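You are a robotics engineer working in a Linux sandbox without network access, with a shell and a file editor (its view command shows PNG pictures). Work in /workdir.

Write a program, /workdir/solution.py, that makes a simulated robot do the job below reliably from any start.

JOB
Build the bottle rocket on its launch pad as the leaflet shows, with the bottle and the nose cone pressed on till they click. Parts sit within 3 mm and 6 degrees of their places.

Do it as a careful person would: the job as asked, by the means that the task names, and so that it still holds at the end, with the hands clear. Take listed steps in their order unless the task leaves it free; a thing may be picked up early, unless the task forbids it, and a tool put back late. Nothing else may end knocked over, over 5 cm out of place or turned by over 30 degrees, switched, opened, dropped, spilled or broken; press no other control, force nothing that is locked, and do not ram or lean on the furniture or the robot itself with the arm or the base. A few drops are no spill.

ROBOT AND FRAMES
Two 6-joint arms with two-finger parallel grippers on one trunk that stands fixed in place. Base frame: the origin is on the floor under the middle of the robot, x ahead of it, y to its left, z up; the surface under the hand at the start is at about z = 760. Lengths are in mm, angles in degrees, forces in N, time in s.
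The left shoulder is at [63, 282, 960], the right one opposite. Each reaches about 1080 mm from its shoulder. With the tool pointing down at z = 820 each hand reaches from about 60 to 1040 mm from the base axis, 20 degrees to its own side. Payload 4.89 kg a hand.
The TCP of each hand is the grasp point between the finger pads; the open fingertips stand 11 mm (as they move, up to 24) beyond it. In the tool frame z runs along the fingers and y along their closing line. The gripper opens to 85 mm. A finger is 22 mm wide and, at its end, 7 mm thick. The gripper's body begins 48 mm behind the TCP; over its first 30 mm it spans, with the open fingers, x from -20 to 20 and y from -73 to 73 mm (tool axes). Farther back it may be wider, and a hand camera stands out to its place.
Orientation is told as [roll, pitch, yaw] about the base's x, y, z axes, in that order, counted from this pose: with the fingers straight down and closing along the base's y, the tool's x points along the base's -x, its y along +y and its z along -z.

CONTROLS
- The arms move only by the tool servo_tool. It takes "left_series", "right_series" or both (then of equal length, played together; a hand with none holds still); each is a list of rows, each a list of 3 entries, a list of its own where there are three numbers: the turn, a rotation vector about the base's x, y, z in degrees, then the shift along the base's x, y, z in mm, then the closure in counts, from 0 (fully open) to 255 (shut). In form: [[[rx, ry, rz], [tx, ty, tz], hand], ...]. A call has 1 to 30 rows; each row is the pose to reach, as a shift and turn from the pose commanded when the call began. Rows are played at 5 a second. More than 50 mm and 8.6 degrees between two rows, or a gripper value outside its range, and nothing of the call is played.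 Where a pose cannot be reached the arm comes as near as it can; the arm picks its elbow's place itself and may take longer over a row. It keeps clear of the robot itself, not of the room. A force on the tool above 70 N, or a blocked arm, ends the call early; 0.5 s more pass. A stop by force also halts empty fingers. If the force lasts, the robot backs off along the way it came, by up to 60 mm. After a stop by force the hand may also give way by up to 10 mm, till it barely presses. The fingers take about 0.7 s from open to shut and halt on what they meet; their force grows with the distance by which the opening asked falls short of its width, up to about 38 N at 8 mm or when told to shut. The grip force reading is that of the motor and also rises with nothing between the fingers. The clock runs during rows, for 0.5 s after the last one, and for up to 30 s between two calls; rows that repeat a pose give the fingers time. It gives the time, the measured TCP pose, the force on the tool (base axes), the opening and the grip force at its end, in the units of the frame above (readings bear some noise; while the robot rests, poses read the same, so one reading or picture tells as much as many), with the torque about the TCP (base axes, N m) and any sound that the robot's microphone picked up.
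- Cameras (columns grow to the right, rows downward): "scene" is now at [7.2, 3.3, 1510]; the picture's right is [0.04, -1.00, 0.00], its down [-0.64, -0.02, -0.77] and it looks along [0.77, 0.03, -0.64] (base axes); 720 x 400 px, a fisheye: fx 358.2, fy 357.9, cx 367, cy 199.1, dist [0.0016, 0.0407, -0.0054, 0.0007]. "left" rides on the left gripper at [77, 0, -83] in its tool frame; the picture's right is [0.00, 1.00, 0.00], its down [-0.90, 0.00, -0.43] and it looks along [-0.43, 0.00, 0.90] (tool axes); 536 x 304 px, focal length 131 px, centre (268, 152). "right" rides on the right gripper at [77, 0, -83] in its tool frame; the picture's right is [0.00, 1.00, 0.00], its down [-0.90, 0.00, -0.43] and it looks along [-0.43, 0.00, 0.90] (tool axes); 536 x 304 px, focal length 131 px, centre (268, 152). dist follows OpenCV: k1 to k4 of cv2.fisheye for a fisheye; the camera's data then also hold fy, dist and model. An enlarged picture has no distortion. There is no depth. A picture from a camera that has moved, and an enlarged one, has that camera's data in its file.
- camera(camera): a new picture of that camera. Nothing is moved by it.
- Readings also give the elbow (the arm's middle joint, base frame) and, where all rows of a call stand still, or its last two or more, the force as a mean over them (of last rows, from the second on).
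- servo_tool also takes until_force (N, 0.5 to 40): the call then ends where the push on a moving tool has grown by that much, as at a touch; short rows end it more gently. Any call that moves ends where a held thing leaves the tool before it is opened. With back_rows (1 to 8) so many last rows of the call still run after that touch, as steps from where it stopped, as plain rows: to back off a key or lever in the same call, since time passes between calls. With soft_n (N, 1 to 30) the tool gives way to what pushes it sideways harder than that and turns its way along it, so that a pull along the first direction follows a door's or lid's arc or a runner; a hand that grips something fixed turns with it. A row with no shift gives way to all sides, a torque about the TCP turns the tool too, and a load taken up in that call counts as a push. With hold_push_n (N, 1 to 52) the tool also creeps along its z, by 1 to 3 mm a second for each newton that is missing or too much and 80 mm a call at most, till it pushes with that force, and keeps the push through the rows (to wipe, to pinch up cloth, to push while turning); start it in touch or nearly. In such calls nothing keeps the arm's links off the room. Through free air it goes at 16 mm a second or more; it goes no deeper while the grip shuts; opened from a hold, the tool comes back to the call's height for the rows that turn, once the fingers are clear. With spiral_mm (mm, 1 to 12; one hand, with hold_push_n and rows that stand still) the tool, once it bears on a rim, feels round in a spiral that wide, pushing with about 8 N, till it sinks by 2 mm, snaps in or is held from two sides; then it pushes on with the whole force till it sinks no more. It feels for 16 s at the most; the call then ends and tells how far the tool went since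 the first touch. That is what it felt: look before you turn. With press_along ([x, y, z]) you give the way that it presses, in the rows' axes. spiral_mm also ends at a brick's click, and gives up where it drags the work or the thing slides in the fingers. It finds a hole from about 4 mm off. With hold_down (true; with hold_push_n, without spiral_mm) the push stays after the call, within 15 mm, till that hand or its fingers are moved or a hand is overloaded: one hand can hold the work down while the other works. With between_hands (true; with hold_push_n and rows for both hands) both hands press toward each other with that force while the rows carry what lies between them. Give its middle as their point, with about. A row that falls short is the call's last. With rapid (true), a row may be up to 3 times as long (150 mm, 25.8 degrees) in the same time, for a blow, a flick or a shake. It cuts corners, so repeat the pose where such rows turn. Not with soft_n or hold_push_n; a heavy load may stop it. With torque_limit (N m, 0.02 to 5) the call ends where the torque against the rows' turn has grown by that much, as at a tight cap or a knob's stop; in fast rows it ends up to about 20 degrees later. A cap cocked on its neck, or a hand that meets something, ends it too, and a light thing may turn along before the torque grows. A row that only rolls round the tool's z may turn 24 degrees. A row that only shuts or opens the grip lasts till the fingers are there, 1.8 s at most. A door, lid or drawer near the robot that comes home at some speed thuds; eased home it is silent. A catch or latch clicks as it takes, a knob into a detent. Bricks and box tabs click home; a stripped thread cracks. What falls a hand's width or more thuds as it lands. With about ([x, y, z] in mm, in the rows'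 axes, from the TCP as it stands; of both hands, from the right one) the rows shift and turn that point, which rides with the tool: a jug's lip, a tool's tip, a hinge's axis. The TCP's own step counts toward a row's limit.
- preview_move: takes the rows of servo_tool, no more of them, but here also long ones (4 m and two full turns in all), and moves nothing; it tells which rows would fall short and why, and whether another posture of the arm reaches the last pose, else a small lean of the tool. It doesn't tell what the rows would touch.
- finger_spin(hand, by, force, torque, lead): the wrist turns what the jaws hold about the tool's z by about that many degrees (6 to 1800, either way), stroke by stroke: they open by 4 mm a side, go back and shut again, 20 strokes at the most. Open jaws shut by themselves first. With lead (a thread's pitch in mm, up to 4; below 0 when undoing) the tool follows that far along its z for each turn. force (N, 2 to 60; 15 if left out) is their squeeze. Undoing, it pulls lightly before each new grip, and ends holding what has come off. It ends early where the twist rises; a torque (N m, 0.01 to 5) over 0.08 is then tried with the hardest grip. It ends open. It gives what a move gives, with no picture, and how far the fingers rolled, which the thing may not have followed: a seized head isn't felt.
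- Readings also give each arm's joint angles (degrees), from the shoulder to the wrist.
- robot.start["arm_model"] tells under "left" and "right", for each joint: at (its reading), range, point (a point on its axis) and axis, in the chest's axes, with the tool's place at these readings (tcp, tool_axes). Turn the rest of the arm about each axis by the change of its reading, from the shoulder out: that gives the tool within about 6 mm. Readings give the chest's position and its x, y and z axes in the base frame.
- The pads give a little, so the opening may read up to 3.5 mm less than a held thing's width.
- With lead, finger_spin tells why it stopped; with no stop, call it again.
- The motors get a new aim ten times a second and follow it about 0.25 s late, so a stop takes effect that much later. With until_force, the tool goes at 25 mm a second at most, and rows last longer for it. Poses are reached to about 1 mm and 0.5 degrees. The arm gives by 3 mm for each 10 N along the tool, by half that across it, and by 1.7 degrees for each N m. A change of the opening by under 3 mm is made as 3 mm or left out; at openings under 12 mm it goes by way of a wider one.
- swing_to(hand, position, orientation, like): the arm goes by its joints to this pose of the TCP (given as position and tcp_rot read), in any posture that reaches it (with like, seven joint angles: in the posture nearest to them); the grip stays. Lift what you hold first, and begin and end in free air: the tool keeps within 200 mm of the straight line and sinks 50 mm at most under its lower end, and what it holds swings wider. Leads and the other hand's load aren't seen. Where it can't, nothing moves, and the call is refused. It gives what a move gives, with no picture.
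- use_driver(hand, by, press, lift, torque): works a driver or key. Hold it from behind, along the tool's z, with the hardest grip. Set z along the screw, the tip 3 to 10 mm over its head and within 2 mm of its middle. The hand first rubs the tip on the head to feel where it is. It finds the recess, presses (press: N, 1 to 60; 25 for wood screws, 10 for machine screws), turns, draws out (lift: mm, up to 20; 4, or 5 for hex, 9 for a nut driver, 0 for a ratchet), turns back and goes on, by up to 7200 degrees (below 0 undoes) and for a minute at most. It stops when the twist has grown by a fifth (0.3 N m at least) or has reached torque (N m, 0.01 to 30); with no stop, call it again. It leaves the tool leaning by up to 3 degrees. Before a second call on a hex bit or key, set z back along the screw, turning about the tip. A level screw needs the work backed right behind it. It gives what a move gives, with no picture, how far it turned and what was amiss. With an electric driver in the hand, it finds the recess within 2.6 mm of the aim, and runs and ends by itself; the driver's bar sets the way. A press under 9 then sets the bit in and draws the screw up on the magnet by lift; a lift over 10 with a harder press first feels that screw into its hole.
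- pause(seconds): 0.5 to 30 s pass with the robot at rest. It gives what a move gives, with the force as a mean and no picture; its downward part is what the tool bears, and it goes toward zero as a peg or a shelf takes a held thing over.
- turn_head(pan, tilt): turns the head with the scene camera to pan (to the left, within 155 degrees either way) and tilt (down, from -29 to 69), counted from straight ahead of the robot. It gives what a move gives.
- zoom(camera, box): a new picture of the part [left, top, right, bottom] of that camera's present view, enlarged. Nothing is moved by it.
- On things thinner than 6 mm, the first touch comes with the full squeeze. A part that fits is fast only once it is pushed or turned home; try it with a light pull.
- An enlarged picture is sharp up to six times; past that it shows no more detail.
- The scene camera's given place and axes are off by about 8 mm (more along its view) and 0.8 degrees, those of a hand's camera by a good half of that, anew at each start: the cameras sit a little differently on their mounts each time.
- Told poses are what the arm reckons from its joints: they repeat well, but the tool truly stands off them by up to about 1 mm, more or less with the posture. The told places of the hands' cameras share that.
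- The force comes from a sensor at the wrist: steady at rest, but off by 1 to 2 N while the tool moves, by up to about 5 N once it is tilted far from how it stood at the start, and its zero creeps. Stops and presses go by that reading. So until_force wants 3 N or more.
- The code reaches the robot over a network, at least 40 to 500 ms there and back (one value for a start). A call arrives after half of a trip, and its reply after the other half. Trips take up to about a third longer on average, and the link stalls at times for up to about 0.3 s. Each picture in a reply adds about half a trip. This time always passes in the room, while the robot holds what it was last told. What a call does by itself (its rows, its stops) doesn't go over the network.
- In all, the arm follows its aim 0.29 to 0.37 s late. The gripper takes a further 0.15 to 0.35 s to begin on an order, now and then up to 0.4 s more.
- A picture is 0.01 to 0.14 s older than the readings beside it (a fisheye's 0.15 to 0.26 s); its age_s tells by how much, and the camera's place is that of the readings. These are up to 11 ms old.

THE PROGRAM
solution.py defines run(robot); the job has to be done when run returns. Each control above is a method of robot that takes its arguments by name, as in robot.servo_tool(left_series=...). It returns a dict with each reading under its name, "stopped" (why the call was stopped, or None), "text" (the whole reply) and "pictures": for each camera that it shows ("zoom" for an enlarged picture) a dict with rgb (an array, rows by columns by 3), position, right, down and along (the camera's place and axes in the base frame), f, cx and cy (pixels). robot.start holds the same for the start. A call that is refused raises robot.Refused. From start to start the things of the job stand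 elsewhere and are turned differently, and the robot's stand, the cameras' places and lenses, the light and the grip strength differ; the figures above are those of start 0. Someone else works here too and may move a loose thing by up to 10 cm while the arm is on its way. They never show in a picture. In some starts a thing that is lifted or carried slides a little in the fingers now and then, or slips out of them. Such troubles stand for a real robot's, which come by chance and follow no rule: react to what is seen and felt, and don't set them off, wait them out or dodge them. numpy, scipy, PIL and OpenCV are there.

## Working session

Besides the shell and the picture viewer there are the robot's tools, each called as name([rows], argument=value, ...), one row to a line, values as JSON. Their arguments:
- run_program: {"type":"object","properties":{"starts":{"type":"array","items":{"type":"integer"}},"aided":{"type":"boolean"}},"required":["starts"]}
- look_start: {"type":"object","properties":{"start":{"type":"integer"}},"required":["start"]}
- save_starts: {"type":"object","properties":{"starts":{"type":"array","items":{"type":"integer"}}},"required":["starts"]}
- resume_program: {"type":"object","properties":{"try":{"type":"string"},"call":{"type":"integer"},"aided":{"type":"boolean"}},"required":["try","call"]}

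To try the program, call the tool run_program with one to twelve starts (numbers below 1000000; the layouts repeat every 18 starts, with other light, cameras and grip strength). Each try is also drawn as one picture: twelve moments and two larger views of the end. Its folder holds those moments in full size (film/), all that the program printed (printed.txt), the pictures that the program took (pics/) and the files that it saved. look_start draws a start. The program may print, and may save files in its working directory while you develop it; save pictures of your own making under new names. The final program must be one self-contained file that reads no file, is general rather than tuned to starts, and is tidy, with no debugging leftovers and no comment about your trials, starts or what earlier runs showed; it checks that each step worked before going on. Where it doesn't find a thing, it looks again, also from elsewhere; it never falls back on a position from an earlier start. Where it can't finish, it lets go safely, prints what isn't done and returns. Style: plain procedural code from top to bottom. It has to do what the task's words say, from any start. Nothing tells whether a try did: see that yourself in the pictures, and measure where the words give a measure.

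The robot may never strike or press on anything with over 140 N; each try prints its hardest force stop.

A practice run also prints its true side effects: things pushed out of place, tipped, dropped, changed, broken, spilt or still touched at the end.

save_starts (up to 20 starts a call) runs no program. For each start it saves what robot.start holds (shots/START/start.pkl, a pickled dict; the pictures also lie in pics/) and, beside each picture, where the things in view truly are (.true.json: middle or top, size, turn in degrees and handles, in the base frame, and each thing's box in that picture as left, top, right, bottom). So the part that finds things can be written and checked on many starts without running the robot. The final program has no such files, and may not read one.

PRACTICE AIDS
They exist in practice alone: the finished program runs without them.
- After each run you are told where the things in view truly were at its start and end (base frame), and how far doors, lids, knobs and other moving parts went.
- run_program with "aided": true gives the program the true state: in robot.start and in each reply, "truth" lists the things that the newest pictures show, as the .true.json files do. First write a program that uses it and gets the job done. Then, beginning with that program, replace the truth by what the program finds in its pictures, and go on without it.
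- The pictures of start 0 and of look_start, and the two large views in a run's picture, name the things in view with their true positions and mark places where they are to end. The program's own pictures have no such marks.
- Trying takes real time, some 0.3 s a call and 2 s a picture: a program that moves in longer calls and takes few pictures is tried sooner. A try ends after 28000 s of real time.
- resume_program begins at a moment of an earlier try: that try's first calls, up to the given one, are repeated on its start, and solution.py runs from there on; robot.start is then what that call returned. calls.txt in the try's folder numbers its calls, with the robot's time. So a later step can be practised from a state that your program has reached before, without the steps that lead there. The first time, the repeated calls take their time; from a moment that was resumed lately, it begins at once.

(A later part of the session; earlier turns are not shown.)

run_program(starts=[1,4,7,8,12,16], aided=true)

```text
start 1: the program ran to its end; ended at 326 s after 172 calls; force stops 0; side effects: none; picture: runs/027_start1/film.png
truly, at the start (base frame, mm): launch pad middle [853.0, 47.0, 802.0], turned -85.0 degrees; fin collar middle [818.0, 245.0, 791.0], turned -88.0 degrees; rocket fin middle [901.0, 308.0, 800.0], turned 2.0 degrees; rocket fin middle [902.0, 268.0, 800.0], turned 2.0 degrees; rocket fin middle [904.0, 228.0, 800.0], turned 2.0 degrees; rocket fin middle [905.0, 189.0, 800.0], turned 2.0 degrees; rocket bottle middle [859.0, -209.0, 794.0], turned 50.0 degrees; nose cone middle [828.0, -117.0, 805.0], turned -90.0 degrees; glue gun switch middle [865.0, -366.0, 846.0], turned to -12.0 degrees (shut -12.0, open 12.0);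 rocket second parts board middle [860.0, -155.0, 772.0], turned -90.0 degrees; short bottle sleeve middle [825.0, 455.0, 804.0], turned -90.0 degrees; hot glue stick middle [865.0, -436.0, 865.0], turned 0.0 degrees; hot glue gun middle [865.0, -396.0, 815.0], turned 90.0 degrees; glue gun trigger middle [865.0, -405.0, 804.0], slid to -0.0 (shut 0.0, open 10.0); rocket first parts board middle [861.0, 247.0, 770.0], turned -88.0 degrees; tall bottle sleeve middle [825.0, 585.0, 817.0], turned -90.0 degrees
truly, at the end (base frame, mm): launch pad middle [853.0, 47.0, 802.0], turned -85.0 degrees; fin collar middle [853.0, 48.0, 812.0], turned -90.0 degrees; rocket fin middle [901.0, 308.0, 800.0], turned 2.0 degrees; rocket fin middle [902.0, 268.0, 800.0], turned 2.0 degrees; rocket fin middle [904.0, 228.0, 800.0], turned 2.0 degrees; rocket fin middle [905.0, 189.0, 800.0], turned 2.0 degrees; rocket bottle middle [853.0, 48.0, 892.0], turned -133.0 degrees; nose cone middle [853.0, 48.0, 979.0], turned 3.0 degrees; glue gun switch middle [865.0, -366.0, 846.0], turned to -12.0 degrees (shut -12.0, open 12.0); short bottle sleeve middle [825.0, 455.0, 804.0], turned -90.0 degrees; hot glue stick middle [865.0, -436.0, 865.0], turned 0.0 degrees; hot glue gun middle [865.0, -396.0, 815.0], turned 90.0 degrees; glue gun trigger middle [865.0, -405.0, 804.0], slid to -0.0 (shut 0.0, open 10.0); rocket first parts board middle [861.0, 247.0, 770.0], turned -88.0 degrees; tall bottle sleeve middle [825.0, 585.0, 817.0], turned -90.0 degrees; rocket second parts board middle [860.0, -155.0, 772.0], turned -90.0 degrees
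truly, parts that move: glue gun switch turns from -12 (shut) to 12 (open) degrees: -12 at the start, -12 to -12 on the way, -12 at the end; glue gun trigger slides from 0 (shut) to 10 (open) mm: -0 at the start, -0 to -0 on the way, -0 at the end
                                                                                                                                                                                                                                                                                                                                                                                                                                                                                                                                                                                                                                                                                                                                                                                                                                                                                                                                                                                                                                                                                                                                                                                                                                                                                                                                                                                                                                                                                                                                                                                                                                                                                                                                                                                                                                                                                                                                                                                                                                                                                                                                                                                                                                        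                                                                                                                                                                                                                                                                                  END ['cone'] 172 snap#88 thud#104 <con z1041#105> <con z910#129> snap#167

start 4: the program ran to its end; ended at 255 s after 140 calls; force stops 0; side effects: none; picture: runs/027_start4/film.png
truly, at the start (base frame, mm): launch pad middle [790.0, 39.0, 802.0], turned -78.0 degrees; fin collar middle [765.0, 229.0, 791.0], turned -83.0 degrees; rocket fin middle [842.0, 299.0, 800.0], turned 7.0 degrees; rocket fin middle [847.0, 260.0, 800.0], turned 7.0 degrees; rocket fin middle [851.0, 220.0, 800.0], turned 7.0 degrees; rocket fin middle [856.0, 180.0, 800.0], turned 7.0 degrees; rocket bottle middle [853.0, -205.0, 842.0], turned -86.0 degrees; nose cone middle [781.0, -130.0, 805.0], turned -86.0 degrees; short bottle sleeve middle [775.0, 455.0, 804.0], turned -90.0 degrees; rocket first parts board middle [808.0, 235.0, 770.0], turned -83.0 degrees; rocket second parts board middle [816.0, -165.0, 772.0], turned -86.0 degrees; glue gun switch middle [815.0, -366.0, 846.0], turned to -12.0 degrees (shut -12.0, open 12.0); tall bottle sleeve middle [775.0, 585.0, 817.0], turned -90.0 degrees
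truly, at the end (base frame, mm): launch pad middle [790.0, 41.0, 802.0], turned -78.0 degrees; fin collar middle [790.0, 41.0, 812.0], turned -89.0 degrees; rocket fin middle [842.0, 299.0, 800.0], turned 7.0 degrees; rocket fin middle [847.0, 260.0, 800.0], turned 7.0 degrees; rocket fin middle [851.0, 220.0, 800.0], turned 7.0 degrees; rocket fin middle [856.0, 180.0, 800.0], turned 7.0 degrees; rocket bottle middle [790.0, 41.0, 892.0], turned -73.0 degrees; nose cone middle [625.0, 408.0, 786.0], turned 164.0 degrees; glue gun switch middle [815.0, -366.0, 846.0], turned to -12.0 degrees (shut -12.0, open 12.0); hot glue stick middle [815.0, -436.0, 865.0], turned 0.0 degrees; short bottle sleeve middle [775.0, 455.0, 804.0], turned -90.0 degrees; hot glue gun middle [815.0, -396.0, 815.0], turned 90.0 degrees; glue gun trigger middle [815.0, -405.0, 804.0], slid to -0.0 (shut 0.0, open 10.0); rocket first parts board middle [808.0, 235.0, 770.0], turned -83.0 degrees; tall bottle sleeve middle [775.0, 585.0, 817.0], turned -90.0 degrees; rocket second parts board middle [816.0, -165.0, 772.0], turned -86.0 degrees
truly, parts that move: glue gun switch turns from -12 (shut) to 12 (open) degrees: -12 at the start, -12 to -12 on the way, -12 at the end; glue gun trigger slides from 0 (shut) to 10 (open) mm: -0 at the start, -0 to -0 on the way, -0 at the end
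                                                                                                                                                                                                                                                                                                                                                                                                                                                                                                                                                                                                                                                                                                                                                                                                                                                                                                                                                                                                                                                                                                                                                                                                                                                                                                                                                                                                                                                                                                                                                                                                                                                                                                                                                                                                                                                                                                                                                                                                                                                                                                                                                                                                                                                                                                                                                                                                                                                                                                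          END ['bottle'] 140 spiral#73 snap#82 thud, thud#98 <con z1045#99> thud#122 <con z962#123>

start 7: the program ran to its end; ended at 600 s after 281 calls; force stops 0; side effects: none; picture: runs/027_start7/film.png
truly, at the start (base frame, mm): launch pad middle [841.0, 86.0, 802.0], turned -91.0 degrees; fin collar middle [770.0, 368.0, 791.0], turned -174.0 degrees; rocket fin middle [853.0, 357.0, 800.0], turned -1.0 degrees; rocket fin middle [853.0, 317.0, 800.0], turned -1.0 degrees; rocket fin middle [852.0, 277.0, 800.0], turned -1.0 degrees; rocket fin middle [852.0, 237.0, 800.0], turned -1.0 degrees; rocket bottle middle [749.0, -160.0, 794.0], turned -143.0 degrees; nose cone middle [775.0, -73.0, 805.0], turned -90.0 degrees; short bottle sleeve middle [775.0, 505.0, 804.0], turned -90.0 degrees; tall bottle sleeve middle [775.0, 635.0, 817.0], turned -90.0 degrees; rocket first parts board middle [811.0, 298.0, 770.0], turned -91.0 degrees; rocket second parts board middle [807.0, -110.0, 772.0], turned -90.0 degrees; plain bank tube middle [905.0, 510.0, 810.0], turned -90.0 degrees; glue gun switch middle [815.0, -316.0, 846.0], turned to -12.0 degrees (shut -12.0, open 12.0); hot glue stick middle [815.0, -386.0, 865.0], turned 0.0 degrees; hot glue gun middle [815.0, -346.0, 815.0], turned 90.0 degrees
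truly, at the end (base frame, mm): launch pad middle [841.0, 86.0, 802.0], turned -91.0 degrees; fin collar middle [841.0, 86.0, 812.0], turned 180.0 degrees; rocket fin middle [853.0, 357.0, 800.0], turned -1.0 degrees; rocket fin middle [853.0, 317.0, 800.0], turned -1.0 degrees; rocket fin middle [852.0, 277.0, 800.0], turned -1.0 degrees; rocket fin middle [852.0, 237.0, 800.0], turned -1.0 degrees; rocket bottle middle [841.0, 86.0, 892.0], turned -135.0 degrees; nose cone middle [841.0, 86.0, 979.0], turned -82.0 degrees; hot glue stick middle [815.0, -386.0, 865.0], turned 0.0 degrees; glue gun switch middle [815.0, -316.0, 846.0], turned to -12.0 degrees (shut -12.0, open 12.0); hot glue gun middle [815.0, -346.0, 815.0], turned 90.0 degrees; short bottle sleeve middle [775.0, 505.0, 804.0], turned -90.0 degrees; rocket first parts board middle [811.0, 298.0, 770.0], turned -91.0 degrees; rocket second parts board middle [807.0, -110.0, 772.0], turned -90.0 degrees; tall bottle sleeve middle [775.0, 635.0, 817.0], turned -90.0 degrees; hot plate switch middle [719.0, -653.0, 782.0], turned to -12.0 degrees (shut -12.0, open 12.0)
truly, parts that move: glue gun switch turns from -12 (shut) to 12 (open) degrees: -12 at the start, -12 to -12 on the way, -12 at the end; glue gun trigger slides from 0 (shut) to 10 (open) mm: -0 at the start, -0 to -0 on the way, -0 at the end; hot plate switch turns from -12 (shut) to 12 (open) degrees: -12 at the start, -12 to -12 on the way, -12 at the end
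                                                                                                                                                                                                                                                                                                                                                                                                                                                                                                                                                                                                                                                                                                                                                                                                                                                                                                                                                                                                                                                                                                                                                                                                                                                                                                                                                                                                                                                                                                                                                                                                                                                                                                                                                                                                                                                                                                                                                                                                                                                                                                                                                                                                                                                                                                                                                                                                                                                                            END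 ['cone'] 281 DROP#28 take!#59 take!#71 take!#107 snap#201 thud#217 <con z1042#218> thud#237 <con z982#238> snap#276

start 8: the program ran to its end; ended at 407 s after 233 calls; force stops 0; side effects: none; picture: runs/027_start8/film.png
truly, at the start (base frame, mm): launch pad middle [679.0, -49.0, 802.0], turned -90.0 degrees; fin collar middle [828.0, 198.0, 782.0], turned 2.0 degrees; rocket fin middle [709.0, 222.0, 800.0], turned 6.0 degrees; rocket fin middle [714.0, 182.0, 800.0], turned 6.0 degrees; rocket fin middle [718.0, 143.0, 800.0], turned 6.0 degrees; rocket fin middle [722.0, 103.0, 800.0], turned 6.0 degrees; rocket bottle middle [707.0, -317.0, 794.0], turned 49.0 degrees; nose cone middle [678.0, -217.0, 805.0], turned -89.0 degrees; glue gun switch middle [715.0, -466.0, 846.0], turned to -12.0 degrees (shut -12.0, open 12.0); rocket second parts board middle [711.0, -254.0, 772.0], turned -89.0 degrees; hot glue stick middle [715.0, -536.0, 865.0], turned 0.0 degrees; hot glue gun middle [715.0, -496.0, 815.0], turned 90.0 degrees; short bottle sleeve middle [675.0, 355.0, 804.0], turned -90.0 degrees; hot glue stick middle [827.0, -495.0, 813.0], turned 61.0 degrees; rocket first parts board middle [674.0, 158.0, 770.0], turned -84.0 degrees; coin middle [858.0, -395.0, 765.0], turned 110.0 degrees
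truly, at the end (base frame, mm): launch pad middle [679.0, -49.0, 802.0], turned -90.0 degrees; fin collar middle [679.0, -49.0, 812.0], turned 0.0 degrees; rocket fin middle [709.0, 222.0, 800.0], turned 6.0 degrees; rocket fin middle [714.0, 182.0, 800.0], turned 6.0 degrees; rocket fin middle [718.0, 143.0, 800.0], turned 6.0 degrees; rocket fin middle [722.0, 103.0, 800.0], turned 6.0 degrees; rocket bottle middle [679.0, -49.0, 892.0], turned -135.0 degrees; nose cone middle [679.0, -49.0, 979.0], turned 151.0 degrees; short bottle sleeve middle [675.0, 355.0, 804.0], turned -90.0 degrees; glue gun switch middle [715.0, -466.0, 846.0], turned to -12.0 degrees (shut -12.0, open 12.0); tall bottle sleeve middle [675.0, 485.0, 817.0], turned -90.0 degrees; rocket second parts board middle [711.0, -254.0, 772.0], turned -89.0 degrees; hot glue stick middle [715.0, -536.0, 865.0], turned 0.0 degrees; hot glue gun middle [715.0, -496.0, 815.0], turned 90.0 degrees; glue gun trigger middle [715.0, -505.0, 804.0], slid to -0.0 (shut 0.0, open 10.0); rocket first parts board middle [674.0, 158.0, 770.0], turned -84.0 degrees
truly, parts that move: glue gun switch turns from -12 (shut) to 12 (open) degrees: -12 at the start, -12 to -12 on the way, -12 at the end; glue gun trigger slides from 0 (shut) to 10 (open) mm: -0 at the start, -0 to -0 on the way, -0 at the end
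                                                                                                                                                                                                                                                                                                                                                                                                                                                                                                                                                                                                                                                                                                                                                                                                                                                                                                                                                                                                                                                                                                                                                                                                                                                                                                                                                                                                                                                                                                                                                                                                                                                                                                                                                                                                                                                                                                                                                                                                                                                                                                                                                                                                                                                                                                                                                                                                                                                                                                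END ['cone'] 233 snap#82 thud#98 <con z1034#99> thud#122 <con z987#123> take!#138 con8#158 snap#228

start 12: the program ran to its end; ended at 338 s after 166 calls; force stops 0; side effects: none; picture: runs/027_start12/film.png
truly, at the start (base frame, mm): launch pad middle [849.0, -51.0, 802.0], turned -74.0 degrees; fin collar middle [818.0, 140.0, 791.0], turned -87.0 degrees; rocket fin middle [899.0, 205.0, 800.0], turned 3.0 degrees; rocket fin middle [901.0, 165.0, 800.0], turned 3.0 degrees; rocket fin middle [904.0, 125.0, 800.0], turned 3.0 degrees; rocket fin middle [906.0, 85.0, 800.0], turned 3.0 degrees; rocket bottle middle [920.0, -263.0, 795.0], turned 10.0 degrees; nose cone middle [830.0, -238.0, 805.0], turned -94.0 degrees; glue gun switch middle [865.0, -466.0, 846.0], turned to -12.0 degrees (shut -12.0, open 12.0); hot glue stick middle [865.0, -536.0, 865.0], turned 0.0 degrees; hot glue gun middle [865.0, -496.0, 815.0], turned 90.0 degrees; short bottle sleeve middle [825.0, 355.0, 804.0], turned -90.0 degrees; glue gun trigger middle [865.0, -505.0, 804.0], slid to -0.0 (shut 0.0, open 10.0); rocket second parts board middle [860.0, -278.0, 772.0], turned -94.0 degrees; rocket first parts board middle [861.0, 142.0, 770.0], turned -87.0 degrees; tall bottle sleeve middle [825.0, 485.0, 817.0], turned -90.0 degrees
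truly, at the end (base frame, mm): launch pad middle [849.0, -51.0, 802.0], turned -74.0 degrees; fin collar middle [849.0, -51.0, 812.0], turned -90.0 degrees; rocket fin middle [899.0, 205.0, 800.0], turned 3.0 degrees; rocket fin middle [901.0, 165.0, 800.0], turned 3.0 degrees; rocket fin middle [904.0, 125.0, 800.0], turned 3.0 degrees; rocket fin middle [906.0, 85.0, 800.0], turned 3.0 degrees; rocket bottle middle [849.0, -51.0, 892.0], turned 173.0 degrees; nose cone middle [849.0, -51.0, 979.0], turned -51.0 degrees; short bottle sleeve middle [825.0, 355.0, 804.0], turned -90.0 degrees; tall bottle sleeve middle [825.0, 485.0, 817.0], turned -90.0 degrees; glue gun switch middle [865.0, -466.0, 846.0], turned to -12.0 degrees (shut -12.0, open 12.0); rocket second parts board middle [860.0, -278.0, 772.0], turned -94.0 degrees; hot glue stick middle [865.0, -536.0, 865.0], turned 0.0 degrees; hot glue gun middle [865.0, -496.0, 815.0], turned 90.0 degrees; glue gun trigger middle [865.0, -505.0, 804.0], slid to -0.0 (shut 0.0, open 10.0)
truly, parts that move: glue gun switch turns from -12 (shut) to 12 (open) degrees: -12 at the start, -12 to -12 on the way, -12 at the end; glue gun trigger slides from 0 (shut) to 10 (open) mm: -0 at the start, -0 to -0 on the way, -0 at the end
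                                                                                                                                                                                                                                                                                                                                                                                                                                                                                                                                                                                                                                                                                                                                                                                                                                                                                                                                                                                                                                                                                                                                                                                                                                                                                                                                                                                                                                                                                                                                                                                                                                                                                                                                                                                                                                                                                                                                                                                                                                                                                                                                                                                                                                                                                                                                                                                                                                                                                                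                             END ['cone'] 166 snap#82 thud#98 <con z961#99> <con z942#123> snap#161

start 16: the program ran to its end; ended at 348 s after 189 calls; force stops 0; side effects: none; picture: runs/027_start16/film.png
truly, at the start (base frame, mm): launch pad middle [746.0, 123.0, 802.0], turned -97.0 degrees; fin collar middle [717.0, 305.0, 791.0], turned -90.0 degrees; rocket fin middle [802.0, 365.0, 800.0], turned 0.0 degrees; rocket fin middle [802.0, 325.0, 800.0], turned 0.0 degrees; rocket fin middle [802.0, 285.0, 800.0], turned 0.0 degrees; rocket fin middle [802.0, 245.0, 800.0], turned 0.0 degrees; rocket bottle middle [798.0, -59.0, 794.0], turned 170.0 degrees; nose cone middle [724.0, -72.0, 805.0], turned -94.0 degrees; short bottle sleeve middle [725.0, 505.0, 804.0], turned -90.0 degrees; tall bottle sleeve middle [725.0, 635.0, 817.0], turned -90.0 degrees; glue gun switch middle [765.0, -316.0, 846.0], turned to -12.0 degrees (shut -12.0, open 12.0); rocket second parts board middle [753.0, -112.0, 772.0], turned -94.0 degrees; plain bank tube middle [855.0, 510.0, 810.0], turned -90.0 degrees; hot glue stick middle [765.0, -386.0, 865.0], turned 0.0 degrees; rocket first parts board middle [760.0, 305.0, 770.0], turned -90.0 degrees; hot glue gun middle [765.0, -346.0, 815.0], turned 90.0 degrees
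truly, at the end (base frame, mm): launch pad middle [746.0, 123.0, 802.0], turned -97.0 degrees; fin collar middle [746.0, 123.0, 812.0], turned -90.0 degrees; rocket fin middle [802.0, 365.0, 800.0], turned 0.0 degrees; rocket fin middle [802.0, 325.0, 800.0], turned 0.0 degrees; rocket fin middle [802.0, 285.0, 800.0], turned 0.0 degrees; rocket fin middle [802.0, 245.0, 800.0], turned 0.0 degrees; rocket bottle middle [746.0, 123.0, 892.0], turned -106.0 degrees; nose cone middle [746.0, 123.0, 979.0], turned 92.0 degrees; glue gun switch middle [765.0, -316.0, 846.0], turned to -12.0 degrees (shut -12.0, open 12.0); hot glue gun middle [765.0, -346.0, 815.0], turned 90.0 degrees; short bottle sleeve middle [725.0, 505.0, 804.0], turned -90.0 degrees; rocket first parts board middle [760.0, 305.0, 770.0], turned -90.0 degrees; rocket second parts board middle [747.0, -110.0, 772.0], turned -93.0 degrees; hot glue stick middle [877.0, -345.0, 813.0], turned 61.0 degrees; tall bottle sleeve middle [725.0, 635.0, 817.0], turned -90.0 degrees; hot plate switch middle [669.0, -653.0, 782.0], turned to -12.0 degrees (shut -12.0, open 12.0)
truly, parts that move: glue gun switch turns from -12 (shut) to 12 (open) degrees: -12 at the start, -12 to -12 on the way, -12 at the end; glue gun trigger slides from 0 (shut) to 10 (open) mm: -0 at the start, -0 to -0 on the way, -0 at the end; hot plate switch turns from -12 (shut) to 12 (open) degrees: -12 at the start, -12 to -12 on the way, -12 at the end
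                                                                                                                                                                                                                                                                                                                                                                                                                                                                                                                                                                                                                                                                                                                                                                                                                                                                                                                                                                                                                                                                                                                                                                                                                                                                                                                                                                                                                                                                                                                                                                                                                                                                                                                                                                                                                                                                                                                                                                                                                                                                                                                                                                                                                                                                                                                                                                                                                                                                                                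END ['cone'] 189 DROP#27 take!#28 bot8#84 snap#102 thud#118 <con z1033#119> <con z909#144> snap#184
```

```bash
cd /workdir && cat mk.sh && cat x.sh && wc -l src/* && cat src/a_head.py src/f_look.py
```

```text
#!/bin/bash
cd /workdir
cat src/*.py > solution.py
if [ "$1" = final ]; then sed -i '/# DEV$/d' solution.py; fi
if [ "$1" != final ]; then echo "_TRACE=['take','set_in','search','get_bearings','calibrate','line_up','slide_on','seat','watch_place','put_down','find_pad','press_down']" >> solution.py; cat tail.py >> solution.py; fi
python -m py_compile solution.py && wc -l solution.py
#!/bin/bash
# x.sh file "settings": experiment run() appended
cd /workdir; cat src/*.py $1 > solution.py; echo "$2" >> solution.py; echo "_TRACE=['take','put_down','search']" >> solution.py; cat tail.py >> solution.py; python -m py_compile solution.py
   73 src/a_head.py
   89 src/b_models.py
  164 src/c_vision.py
  348 src/d_find.py
  179 src/e_arms.py
  176 src/f_look.py
  150 src/g_plan.py
  124 src/h_handle.py
  211 src/i_build.py
 1514 total
"""Build the bottle rocket: collar, two red fins, two yellow fins, bottle, nose cone.

Lengths are in mm, angles in degrees. A pose is a 4 x 4 matrix. Parts are found by
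fitting the outlines of their models to the pictures of the hand cameras.
"""
import itertools

import cv2
import numpy as np
from scipy.spatial.distance import cdist
from scipy.spatial.transform import Rotation

X, Y, Z = np.eye(3)


# ---------------------------------------------------------------- poses

def shift(x, y=0.0, z=0.0):
    pose = np.eye(4)
    pose[:3, 3] = x if np.ndim(x) else (x, y, z)
    return pose


def turn(axis, angle=1.0):
    pose = np.eye(4)
    pose[:3, :3] = Rotation.from_rotvec(np.asarray(axis, float) * angle, degrees=True).as_matrix()
    return pose


def inv(pose):
    return np.linalg.inv(pose)


def apply(pose, points):
    return np.asarray(points, float) @ pose[:3, :3].T + pose[:3, 3]


def rotvec(pose):
    return Rotation.from_matrix(pose[:3, :3]).as_rotvec(degrees=True)


def norm(v):
    return np.linalg.norm(v, axis=-1)


def heading(v):
    return np.degrees(np.arctan2(v[1], v[0]))


def angle_between(a, b):
    return np.degrees(np.arctan2(norm(np.cross(a, b)), np.dot(a, b)))


def swing(a, b):
    """The least turn that takes the direction a to b."""
    axis = np.cross(a, b)
    return turn(axis / max(norm(axis), 1e-9), angle_between(a, b))


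def raised(pose, height):
    return shift(0, 0, height) @ pose


def best_of(options):
    """The option with the highest merit, which is its first entry; None if none is possible."""
    return max((option for option in options if option[0] > -np.inf), key=lambda option: option[0], default=None)


def pointing(yaw=0.0, lean=0.0):
    """Tool turned by yaw, its fingers leaning from straight down toward that heading."""
    return turn(Z, yaw) @ turn(Y, 180.0 - lean)


# ---------------------------------------------------------------- looking

MOUNTS = {"left": MOUNT, "right": MOUNT}


def view_of(hand, picture):
    tool = shift(READINGS[hand + "_position"])
    axes = np.c_[picture["right"], picture["down"], picture["along"]]
    tool[:3, :3] = Rotation.from_matrix(axes).as_matrix() @ MOUNT[:3, :3].T
    return {"rgb": picture["rgb"], "f": picture["f"], "centre": np.array([picture["cx"], picture["cy"]]) - 0.5,
            "tool": tool, "camera": tool @ MOUNTS[hand], "opening": opening_of(hand)}


def look(robot, hand, point, span):
    """An enlarged picture about the point, which shows that many mm of its surroundings."""
    whole = view_of(hand, robot.start["pictures"][hand])
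    whole["camera"] = tool_pose(hand) @ MOUNTS[hand]
    size = np.array(whole["rgb"].shape[1::-1], float)
    depth = apply(inv(whole["camera"]), point)[2]
    half = size / 2 / np.clip(size[1] * depth / whole["f"] / span, 1, 6)
    middle = np.clip(project(whole, point), half, size - half)
    box = np.r_[np.maximum(middle - half, 0), np.minimum(middle + half, size)]
    return view_of(hand, call(robot, "zoom", camera=hand, box=box.tolist())["pictures"]["zoom"])


def calibrate(robot, hand):
    """Find how the camera sits on its mount from a picture of the open fingers."""
    view = look(robot, hand, apply(tool_pose(hand), (5, 0, 0)), 77)
    fingers = [apply(inv(MOUNT), piece) for piece in finger_pieces(view["opening"])]
    fitted, share = fit([(view, fingers, "not bright")], view["camera"], (3, 3, 5, 0.35, 0.35, 0.35), 8,
                        fingers_hide=False)
    if share > 0.6:
        MOUNTS[hand] = MOUNT @ inv(fitted) @ view["camera"]
    return share > 0.6


def go_to_see(robot, hand, point, distance, yaw=0.0, tilt=20.0):
    """Bring the camera that far from the point, looking as nearly as it can along that yaw and tilt."""
    balls, others, options = hand_balls(hand), obstacles(hand), []
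    for turned, tilted, off_axis, farther in itertools.product(
            (0, -25, 25, -50, 50), (0, -12, 12, 24, 36), (5, 15, 25), (0, 40, 90)):
        sight = pointing(yaw + turned, tilt + tilted)[:3, 2]
        pose = pointing(yaw + turned, tilt + tilted - off_axis)
        pose[:3, 3] = point - sight * (distance + farther) - apply(pose, MOUNT[:3, 3])
        options.append((abs(turned) / 2 + abs(tilted) + off_axis / 3 + farther / 4, pose))
    for _, pose in sorted(options, key=lambda option: option[0]):
        spare, gap = room(hand, pose, balls, others)
        if spare > 15 and gap > 25 and not travel(robot, hand, pose):
            return True
    return False


def on_mat(across):
    """The point of the mat at that share of its width from the right."""
    front, right, left = SCENE["mat"]
    return np.array([front + 85, right + across * (left - right), BOARD])


def survey(robot, hand, point, yaw=0.0):
    """A wide view about the point."""
    go_to_see(robot, hand, point, 350, yaw, 20)
    return look(robot, hand, point, 500)


def is_known(name, pose):
    return any(kind_of(name) == kind_of(other) and norm(middle_of(name, pose) - middle_of(name, place)) < 22
               for other, place in known_parts())


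def missing(name):
    """How many parts of that name are not accounted for."""
    return (2 if "fin" in name else 1) - sum(other.startswith(name) for other, _ in known_parts())


def scan(robot, hand, wide, names):
    """Enlarge what looks like these parts in the wide view, and note where they are."""
    close_views = []
    for name in names:
        for rough in spot(wide, name):
            if not missing(name) or is_known(name, rough):
                continue
            middle = middle_of(name, rough)
            view = next((v for point, v in close_views if norm(point - middle) < 45), None)
            if view is None:
                view = look(robot, hand, middle, 150 if "fin" in name else 170)
                close_views.append((middle, view))
            for pose in recognise(view, name):
                if missing(name) and not is_known(name, pose):
                    LOOSE.setdefault(name, []).append(pose)


def examine(robot, hand, name, point, yaw):
    """The pose of the part near that point, seen from two sides; or None."""
    views, patches, guesses = [], [], []
    for turned in (-45, 45):
        go_to_see(robot, hand, point, 210, yaw + turned, 22)
        view = look(robot, hand, point, 140)
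        near = [patch for patch in stray_patches(view, name)
                if norm(on_level(view, patch.mean(0), point[2]) - point) < 45]
        views.append(view)
        patches += sorted(near, key=cv2.contourArea)[-1:]
        if name == "collar":
            guesses += [pose @ flip for pose in spot(view, name) for flip in (np.eye(4), END_FOR_END)]
        if not (patches or guesses):
            return None
    if norm(views[0]["camera"][:3, 3] - views[1]["camera"][:3, 3]) < 40:
        return None
    if len(patches) == 2:
        guesses += match_hulls(views, patches, name)
    pose = recognise_fallen(views, guesses, name)
    if pose is not None:
        FIXTURES["boards"] = boards_around(views, name, pose)
    return pose


def search(robot, hand, name):
    """Look for the missing parts of that name, from one place after another."""
    side = SIDE[hand]
    own, far = on_mat(0.5 + 0.2 * side), on_mat(0.5 - 0.2 * side)
    lost_at = np.r_[LAST_SEEN.get(name, own)[:2], BOARD]
    for seeker, middle, yaw in ((hand, lost_at, 0), (hand, own, 30), (hand, on_mat(0.5) - 220 * X, 0),
                                (OTHER[hand], far, 0), (hand, on_mat(0.5), -30), (OTHER[hand], lost_at, 30)):
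        if not missing(name):
            break
        park(robot, OTHER[seeker])
        set_opening(robot, seeker, 85)
        wide = survey(robot, seeker, middle, yaw * side)
        if name == "bottle":
            scan(robot, seeker, wide, [name])
            continue
        points = [on_level(wide, patch.mean(0), TABLE + 20) for patch in stray_patches(wide, name)]
        points += [middle_of(name, pose) for pose in spot(wide, name)[:1] if name == "collar"]
        for point in sorted(points, key=lambda p: norm(p - lost_at)):
            pose = examine(robot, seeker, name, point, yaw * side / 2) if missing(name) else None
            if pose is not None and not is_known(name, pose):
                LOOSE.setdefault(name, []).append(pose)


def find_pad(robot, hand):
    """Find the launch pad; what is built on it has gone with it."""
    for across, yaw in ((0.5, 0), (0.5, -30 * SIDE[hand]), (0.5 + 0.2 * SIDE[hand], 20 * SIDE[hand])):
        wide = survey(robot, hand, on_mat(across), yaw)
        for rough in spot(wide, "pad"):
            for pose in recognise(look(robot, hand, middle_of("pad", rough), 170), "pad")[:1]:
                moved = shift(*(pose - BUILT.setdefault("pad", pose))[:2, 3])
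                BUILT.update({name: moved @ place for name, place in BUILT.items()})
                return True
    return False


def get_bearings(robot):
    """Calibrate the hand cameras, then find the mat, the leaflet and the parts."""
    views = []
    for hand in SIDE:
        park(robot, hand)
        set_opening(robot, hand, 85)
        if not (calibrate(robot, hand) or calibrate(robot, hand)):
            print(f"The {hand} camera could not be calibrated.")
        views.append(look(robot, hand, apply(tool_pose(hand), (0, 0, 100)), 1000))
    SCENE["mat"] = find_mat(views)
    if SCENE["mat"] is None:
        return False
    views = {hand: survey(robot, hand, on_mat(0.5 + 0.24 * SIDE[hand])) for hand in ("right", "left")}
    SCENE["leaflet"] = find_leaflet(views.values())
    if SCENE["leaflet"] is None:
        return False
    scan(robot, "left", views["left"], ["pad", "collar", "red fin", "yellow fin"])
    scan(robot, "right", views["right"], ["bottle", "cone"])
    for k, pose in enumerate(LOOSE.get("red fin", []) + LOOSE.get("yellow fin", [])):
        FIXTURES[f"holder {k}"] = balls_at(pose, BALLS["holder"])
    park(robot, "right")
    if "pad" in LOOSE:
        BUILT["pad"] = LOOSE.pop("pad")[0]
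    return "pad" in BUILT or find_pad(robot, "left")
```

```bash
cd /workdir && cat src/b_models.py src/c_vision.py
```

```text
# ---------------------------------------------------------------- the parts and the gripper

def box(xs, ys, zs):
    return np.array(list(itertools.product(xs, ys, zs)), float)


def lathe(*profile):
    """A round convex body from pairs of radius and height."""
    a = np.linspace(0, 2 * np.pi, 48, endpoint=False)
    return np.vstack([np.c_[r * np.cos(a), r * np.sin(a), np.full(len(a), z)] for r, z in profile])


def four_times(pieces):
    return [apply(turn(Z, a), piece) for a in (0, 90, 180, 270) for piece in pieces]


def fingertip(opening):
    """How far the finger pads reach beyond the TCP."""
    return 24.6 - 13.5 * (opening / 85.0) ** 2.5


def finger_pieces(opening):
    half, tip, pieces = opening / 2 + 0.1, fingertip(opening), []
    corner = [(6.2 + 4.75 * np.cos(a), 4.75 - 4.75 * np.sin(a)) for a in np.linspace(0, np.pi / 2, 5)]
    back = ((3, 6.4), (12, 6.4), (13.55, 11.7), (13.55, 36), (3, 36))
    for side in (1, -1):
        pieces.append(np.array([(e * x, side * (half + y), tip - z) for x, z in corner + [(10.95, 36)]
                                for y in (0, 6.6) for e in (1, -1)]))
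        pieces.append(np.array([(x, side * (half + y), tip - z) for y, z in back for x in (6.9, -6.9)]))
    return pieces


TABLE, BOARD = 760.0, 769.0
MOUNT = shift(77, 0, -83) @ turn(Y, -25.5) @ turn(Z, 90)

# Each part's frame has its origin at the foot of the part as it stands in the rocket, z up.
DECK = 28.9
PAD = [lathe((62, 0), (62, DECK - 2.7), (59.3, DECK)), lathe((10, DECK), (10, 83), (8, 85))]
PEG_TOP = [lathe((8.1, 85))]
SLOT = [box((19, 29.33), (s * 5.43, s * 7.88), (43.45,)) for s in (1, -1)] \
    + [box((26.95, 29.33), (s * 3.06, s * 7.88), (43.45,)) for s in (1, -1)] \
    + [box((19, 21), (-7.88, 7.88), (43.45,))]
COLLAR_TOP = [lathe((20.6, 45))] + four_times(SLOT)
BORE = [lathe((13.9, 42.6))]
COLLAR_FOOT = [lathe((20.6, 0))] + four_times([box((19, 29.33), (-7.88, 7.88), (0,))])
PEG_HOLE = [lathe((10.7, 0))]
END_FOR_END = shift(0, 0, 45) @ turn(X, 180)
COLLAR = [lathe((20.6, 0), (20.6, 45))] + four_times([box((19, 29.33), (-7.88, 7.88), (0, 43.45))])
# A fin's origin is under the middle of its spine; x points to its tip.
FIN = [box((-2.4, 2.4), (-4.8, 4.8), (0, 40.4)),
       np.array([(x, y, z) for x, z in ((1.4, 3), (1.9, 40.4), (16, 62), (49.9, 20.1), (49.9, 0))
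                 for y in (-2.4, 2.4)])]
CONE = [lathe((28.55, 0), (28.55, 20), (28.1, 30), (26.3, 40), (23.3, 50), (19.5, 58), (15.3, 64),
              (11.1, 68), (7.3, 70.5), (0, 72))]
LABEL_RADIUS, LABEL_ENDS = 26.4, (60.0, 125.0)
LABEL = [lathe(*[(LABEL_RADIUS, z) for z in LABEL_ENDS])]
BOTTLE = [lathe((14, 0), (14, 25)), lathe((14, 25), (LABEL_RADIUS, 52), (LABEL_RADIUS, 147))]
SHAPES = {"pad": PAD, "collar": COLLAR, "fin": FIN, "bottle": BOTTLE, "cone": CONE}
# The ways, in a part's frame, that point down when it rests on a level surface.
FOOTINGS = {"collar": [-Z, Z, *lathe((1, 0))[::6]], "fin": [-Z, (0.05, 1, 0), (0.05, -1, 0)], "cone": [-Z]}

# For keeping clear, everything is a set of balls: rows of x, y, z and radius.
BALLS = {
    "pad": np.array([(0, 0, z, 11) for z in (45, 60, 75)] + [(0, 0, 0, 40)]
                    + [(*p, 17) for p in lathe((47, 14))[::3]]),
    "collar": np.array([(0, 0, 22, 27)] + [(*p, 10) for p in lathe((21, 9), (21, 22), (21, 36))[::12]]),
    "fin": np.array([(x, 0, z, 6) for x, z in ((1, 5), (1, 20), (1, 36), (9, 46), (16, 56), (26, 43),
                                               (36, 30), (45, 18), (45, 5), (23, 5), (18, 28))]),
    "holder": np.array([(x, y, 8, 5) for x in (13, 19, 25, 31, 37) for y in (-3, 3)]),
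    "bottle": np.array([(0, 0, 10, 14), (0, 0, 25, 16), (0, 0, 42, 21)]
                       + [(0, 0, z, 27) for z in (62, 77, 92, 107, 122)] + [(*p, 10) for p in lathe((16, 138))[::6]]),
    "cone": np.array([(0, 0, 10, 30), (0, 0, 26, 29), (0, 0, 40, 26), (0, 0, 54, 18)]),
}


def gripper_balls(opening):
    half, tip = opening / 2, fingertip(opening)
    side = [(x, half + 3, tip - z, 5) for x in (-6.5, 6.5) for z in (5, 14, 24, 34)]
    side += [(0, half + 8, tip - z, 7.5) for z in (13, 23, 33)]
    side += [(0, half + 13, tip - 44, 13), (0, half + 17, tip - 58, 16), (0, half / 2 + 33, -70, 20),
             (0, 20, -70, 21)]
    body = [(0, 0, -105, 42), (0, 0, -150, 45), (0, 0, -195, 48), (79, 0, -92, 27), (55, 0, -115, 18)]
    return np.array(side + [(x, -y, z, r) for x, y, z, r in side] + body)


def balls_at(pose, balls):
    return np.c_[apply(pose, balls[:, :3]), balls[:, 3]]


# ---------------------------------------------------------------- pictures

def project(view, points):
    q = apply(inv(view["camera"]), points)
    return q[..., :2] / np.maximum(q[..., 2:], 1.0) * view["f"] + view["centre"]


def on_level(view, pixels, height):
    """Where the rays through these pixels reach that height."""
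    q = (np.asarray(pixels, float) - view["centre"]) / view["f"]
    rays = np.concatenate([q, np.ones_like(q[..., :1])], -1) @ view["camera"][:3, :3].T
    eye = view["camera"][:3, 3]
    return eye + rays * (height - eye[2]) / np.minimum(rays[..., 2:], -0.05)


def sample(image, pixels):
    pixels = pixels.astype(np.float32)
    return cv2.remap(image, pixels[..., 0], pixels[..., 1], cv2.INTER_LINEAR,
                     borderMode=cv2.BORDER_REPLICATE)


def tone(view, name):
    """A picture that is high where the named colour is, scaled to the exposure."""
    if name.startswith("not "):
        return -tone(view, name[4:])
    if name not in view:
        rgb = cv2.GaussianBlur(view["rgb"].astype(np.float32), (0, 0), 0.7)
        if name in ("pale", "colourless"):
            rgb *= 255 / rgb[rgb.min(2) >= np.percentile(rgb.min(2), 97)].mean(0)
        r, g, b = cv2.split(rgb)
        high, low = np.maximum(np.maximum(r, g), b), np.minimum(np.minimum(r, g), b)
        level = float(np.percentile(low, 99.5) if name in ("white", "pale", "colourless") else np.percentile(high, 90))
        view[name] = {
            "red": r - g - 1.5 * np.maximum(b - g, 0),
            "yellow": np.minimum(r, 1.6 * g) - b,
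            "blue": 2 * (b - np.maximum(r, g)),
            "pink": np.minimum(r, b) - g,
            "grey": low - high,
            "white": low,
            "pale": 2 * low - high,
            "colourless": 6 * low - 5 * high,
            "bright": high,
        }[name] / max(level, 1.0)
    return view[name]


def hue(view, name):
    """Like tone, but the same in light and shade."""
    return tone(view, name) / (tone(view, "bright") + 0.09)


def hidden_by_fingers(view, points):
    """Which points lie behind the fingers of the camera's own hand."""
    to_tool = inv(view["tool"])
    eye = apply(to_tool, view["camera"][:3, 3])
    rays = apply(to_tool, points) - eye + 1e-9
    hidden = np.zeros(len(rays), bool)
    half, tip = view["opening"] / 2, fingertip(view["opening"])
    for low, high in (((-12, half + 0.5, -90), (12, half + 7, tip + 1)),
                      ((-12, half + 5, -90), (12, half + 14, tip - 7)),
                      ((-20, half + 1, -90), (20, half + 32, tip - 35)),
                      ((-21, 0, -150), (21, 75, -50))):
        for side in (1, -1):
            a, b = ((np.multiply(c, (1, side, 1)) - eye) / rays for c in (low, high))
            enter, leave = np.minimum(a, b).max(1), np.maximum(a, b).min(1)
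            hidden |= (enter < leave) & (enter < 1) & (leave > 0)
    return hidden


def silhouette(view, pieces, pose):
    mask = np.zeros(view["rgb"].shape[:2], np.uint8)
    for piece in pieces:
        hull = cv2.convexHull((project(view, apply(pose, piece)) * 16).astype(np.int32))
        cv2.fillConvexPoly(mask, hull, 1, shift=4)
    return mask


def area_of(view, pieces, pose, margin):
    """The silhouette, grown by that many mm."""
    depth = max(apply(inv(view["camera"]) @ pose, np.vstack(pieces).mean(0))[2], 60)
    size = 2 * int(np.ceil(margin * view["f"] / depth)) + 1
    return cv2.dilate(silhouette(view, pieces, pose), np.ones((size, size)))


def outline(view, pieces, pose):
    """Points of the model on its outline in this view, with the outward normals in the picture."""
    points, normals = [], []
    for piece in pieces:
        pixels = project(view, apply(pose, piece))
        a = cv2.convexHull(pixels.astype(np.float32), returnPoints=False).ravel()
        b = np.roll(a, -1)
        sides = pixels[b] - pixels[a]
        lengths = norm(sides) + 1e-9
        ends = np.cumsum(lengths)
        marks = np.arange(1.0, ends[-1], max(3.0, ends[-1] / 500))
        k = np.searchsorted(ends, marks)
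        part = (1 - (ends[k] - marks) / lengths[k])[:, None]
        points.append(piece[a[k]] * (1 - part) + piece[b[k]] * part)
        normals.append(sides[k, ::-1] * (1, -1) / lengths[k, None])
    points, normals = np.vstack(points), np.vstack(normals)
    pixels = project(view, apply(pose, points))
    size = np.array(view["rgb"].shape[1::-1])
    keep = ((pixels > 3) & (pixels < size - 4)).all(1)
    if keep.any():
        keep &= sample(silhouette(view, pieces, pose), (pixels + 2.5 * normals)[None])[0] == 0
    return points[keep], normals[keep]


def find_edges(image, pixels, normals, reach):
    """For each pixel: how far along its normal the picture falls most steeply, and by how much."""
    steps = np.arange(-reach - 3, reach + 3.01, 0.5)
    profile = sample(image, pixels[:, None] + normals[:, None] * steps[:, None])
    fall = profile[:, :-4] - profile[:, 4:]
    steps = steps[2:-2]
    k = (fall * np.exp(-0.5 * (steps / (reach + 1)) ** 2))[:, 4:-4].argmax(1) + 4
    rows, near = np.arange(len(k))[:, None], k[:, None] + np.arange(-4, 5)
    peak = np.maximum(fall[rows, near] - 0.5 * fall[rows, k[:, None]], 0) + 1e-9
    drop = profile[rows, k[:, None] - 3] - profile[rows, k[:, None] + 7]
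    return (peak * steps[near]).sum(1) / peak.sum(1), drop[:, 0]


def fit(layers, pose, spread, reach=4.0, above=-np.inf, fingers_hide=True):
    """Move a model till its outlines lie on the edges in the views.

    Each layer is a view, convex pieces and their colour. spread tells how far the pose may be
    off along and about its own axes; reach is how far edges are sought at first; only the
    outlines above that height count. Returns the pose and the share of them that found an edge.
    """
    start, spread = pose, np.asarray(spread, float)
    for reach in np.maximum(reach * np.array([1, 1, 0.6, 0.35, 0.2, 0.1, 0.1]), 0.5):
        rows, gaps, scales, strong = [], [], [], []
        for view, pieces, colour in layers:
            points, normals = outline(view, pieces, pose)
            seen = apply(pose, points)[:, 2] > above
            if fingers_hide:
                seen &= ~hidden_by_fingers(view, apply(pose, points))
            if "covered" in view and len(points):
                seen &= sample(view["covered"], project(view, apply(pose, points))[None])[0] == 0
            points, normals = points[seen], normals[seen]
            if len(points) < 5:
                continue
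            pixels = project(view, apply(pose, points))
            per_mm = view["f"] / max(np.median(apply(inv(view["camera"]) @ pose, points)[:, 2]), 30)
            width = max(2.0, np.round(reach * per_mm))
            gap, drop = find_edges(tone(view, colour), pixels, normals, width)
            nudges = [shift(a * 0.01) for a in (X, Y, Z)] + [turn(a, 0.01) for a in (X, Y, Z)]
            rows.append(np.stack([((project(view, apply(pose @ n, points)) - pixels) * normals).sum(1)
                                  for n in nudges], 1) / 0.01)
            gaps.append(gap)
            scales.append(np.full(len(gap), max(0.7, width / 3)))
            strong.append(drop > 0.07)
        if not rows:
            return start, 0.0
        rows, gaps, scales, strong = map(np.concatenate, (rows, gaps, scales, strong))
        moved = inv(start) @ pose
        moved, step = np.r_[moved[:3, 3], rotvec(moved)], np.zeros(6)
        for _ in range(6):
            weight = strong / (1 + ((gaps - rows @ step) / scales) ** 2) / (2 * scales) ** 2 * min(1, 60 / len(gaps))
            step = np.linalg.solve((rows.T * weight) @ rows + np.diag(spread ** -2),
                                   (rows.T * weight) @ gaps - moved / spread ** 2)
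        pose = pose @ shift(step[:3]) @ turn(step[3:])
    return pose, float(np.mean(strong & (abs(gaps - rows @ step) < 1.5)))
```

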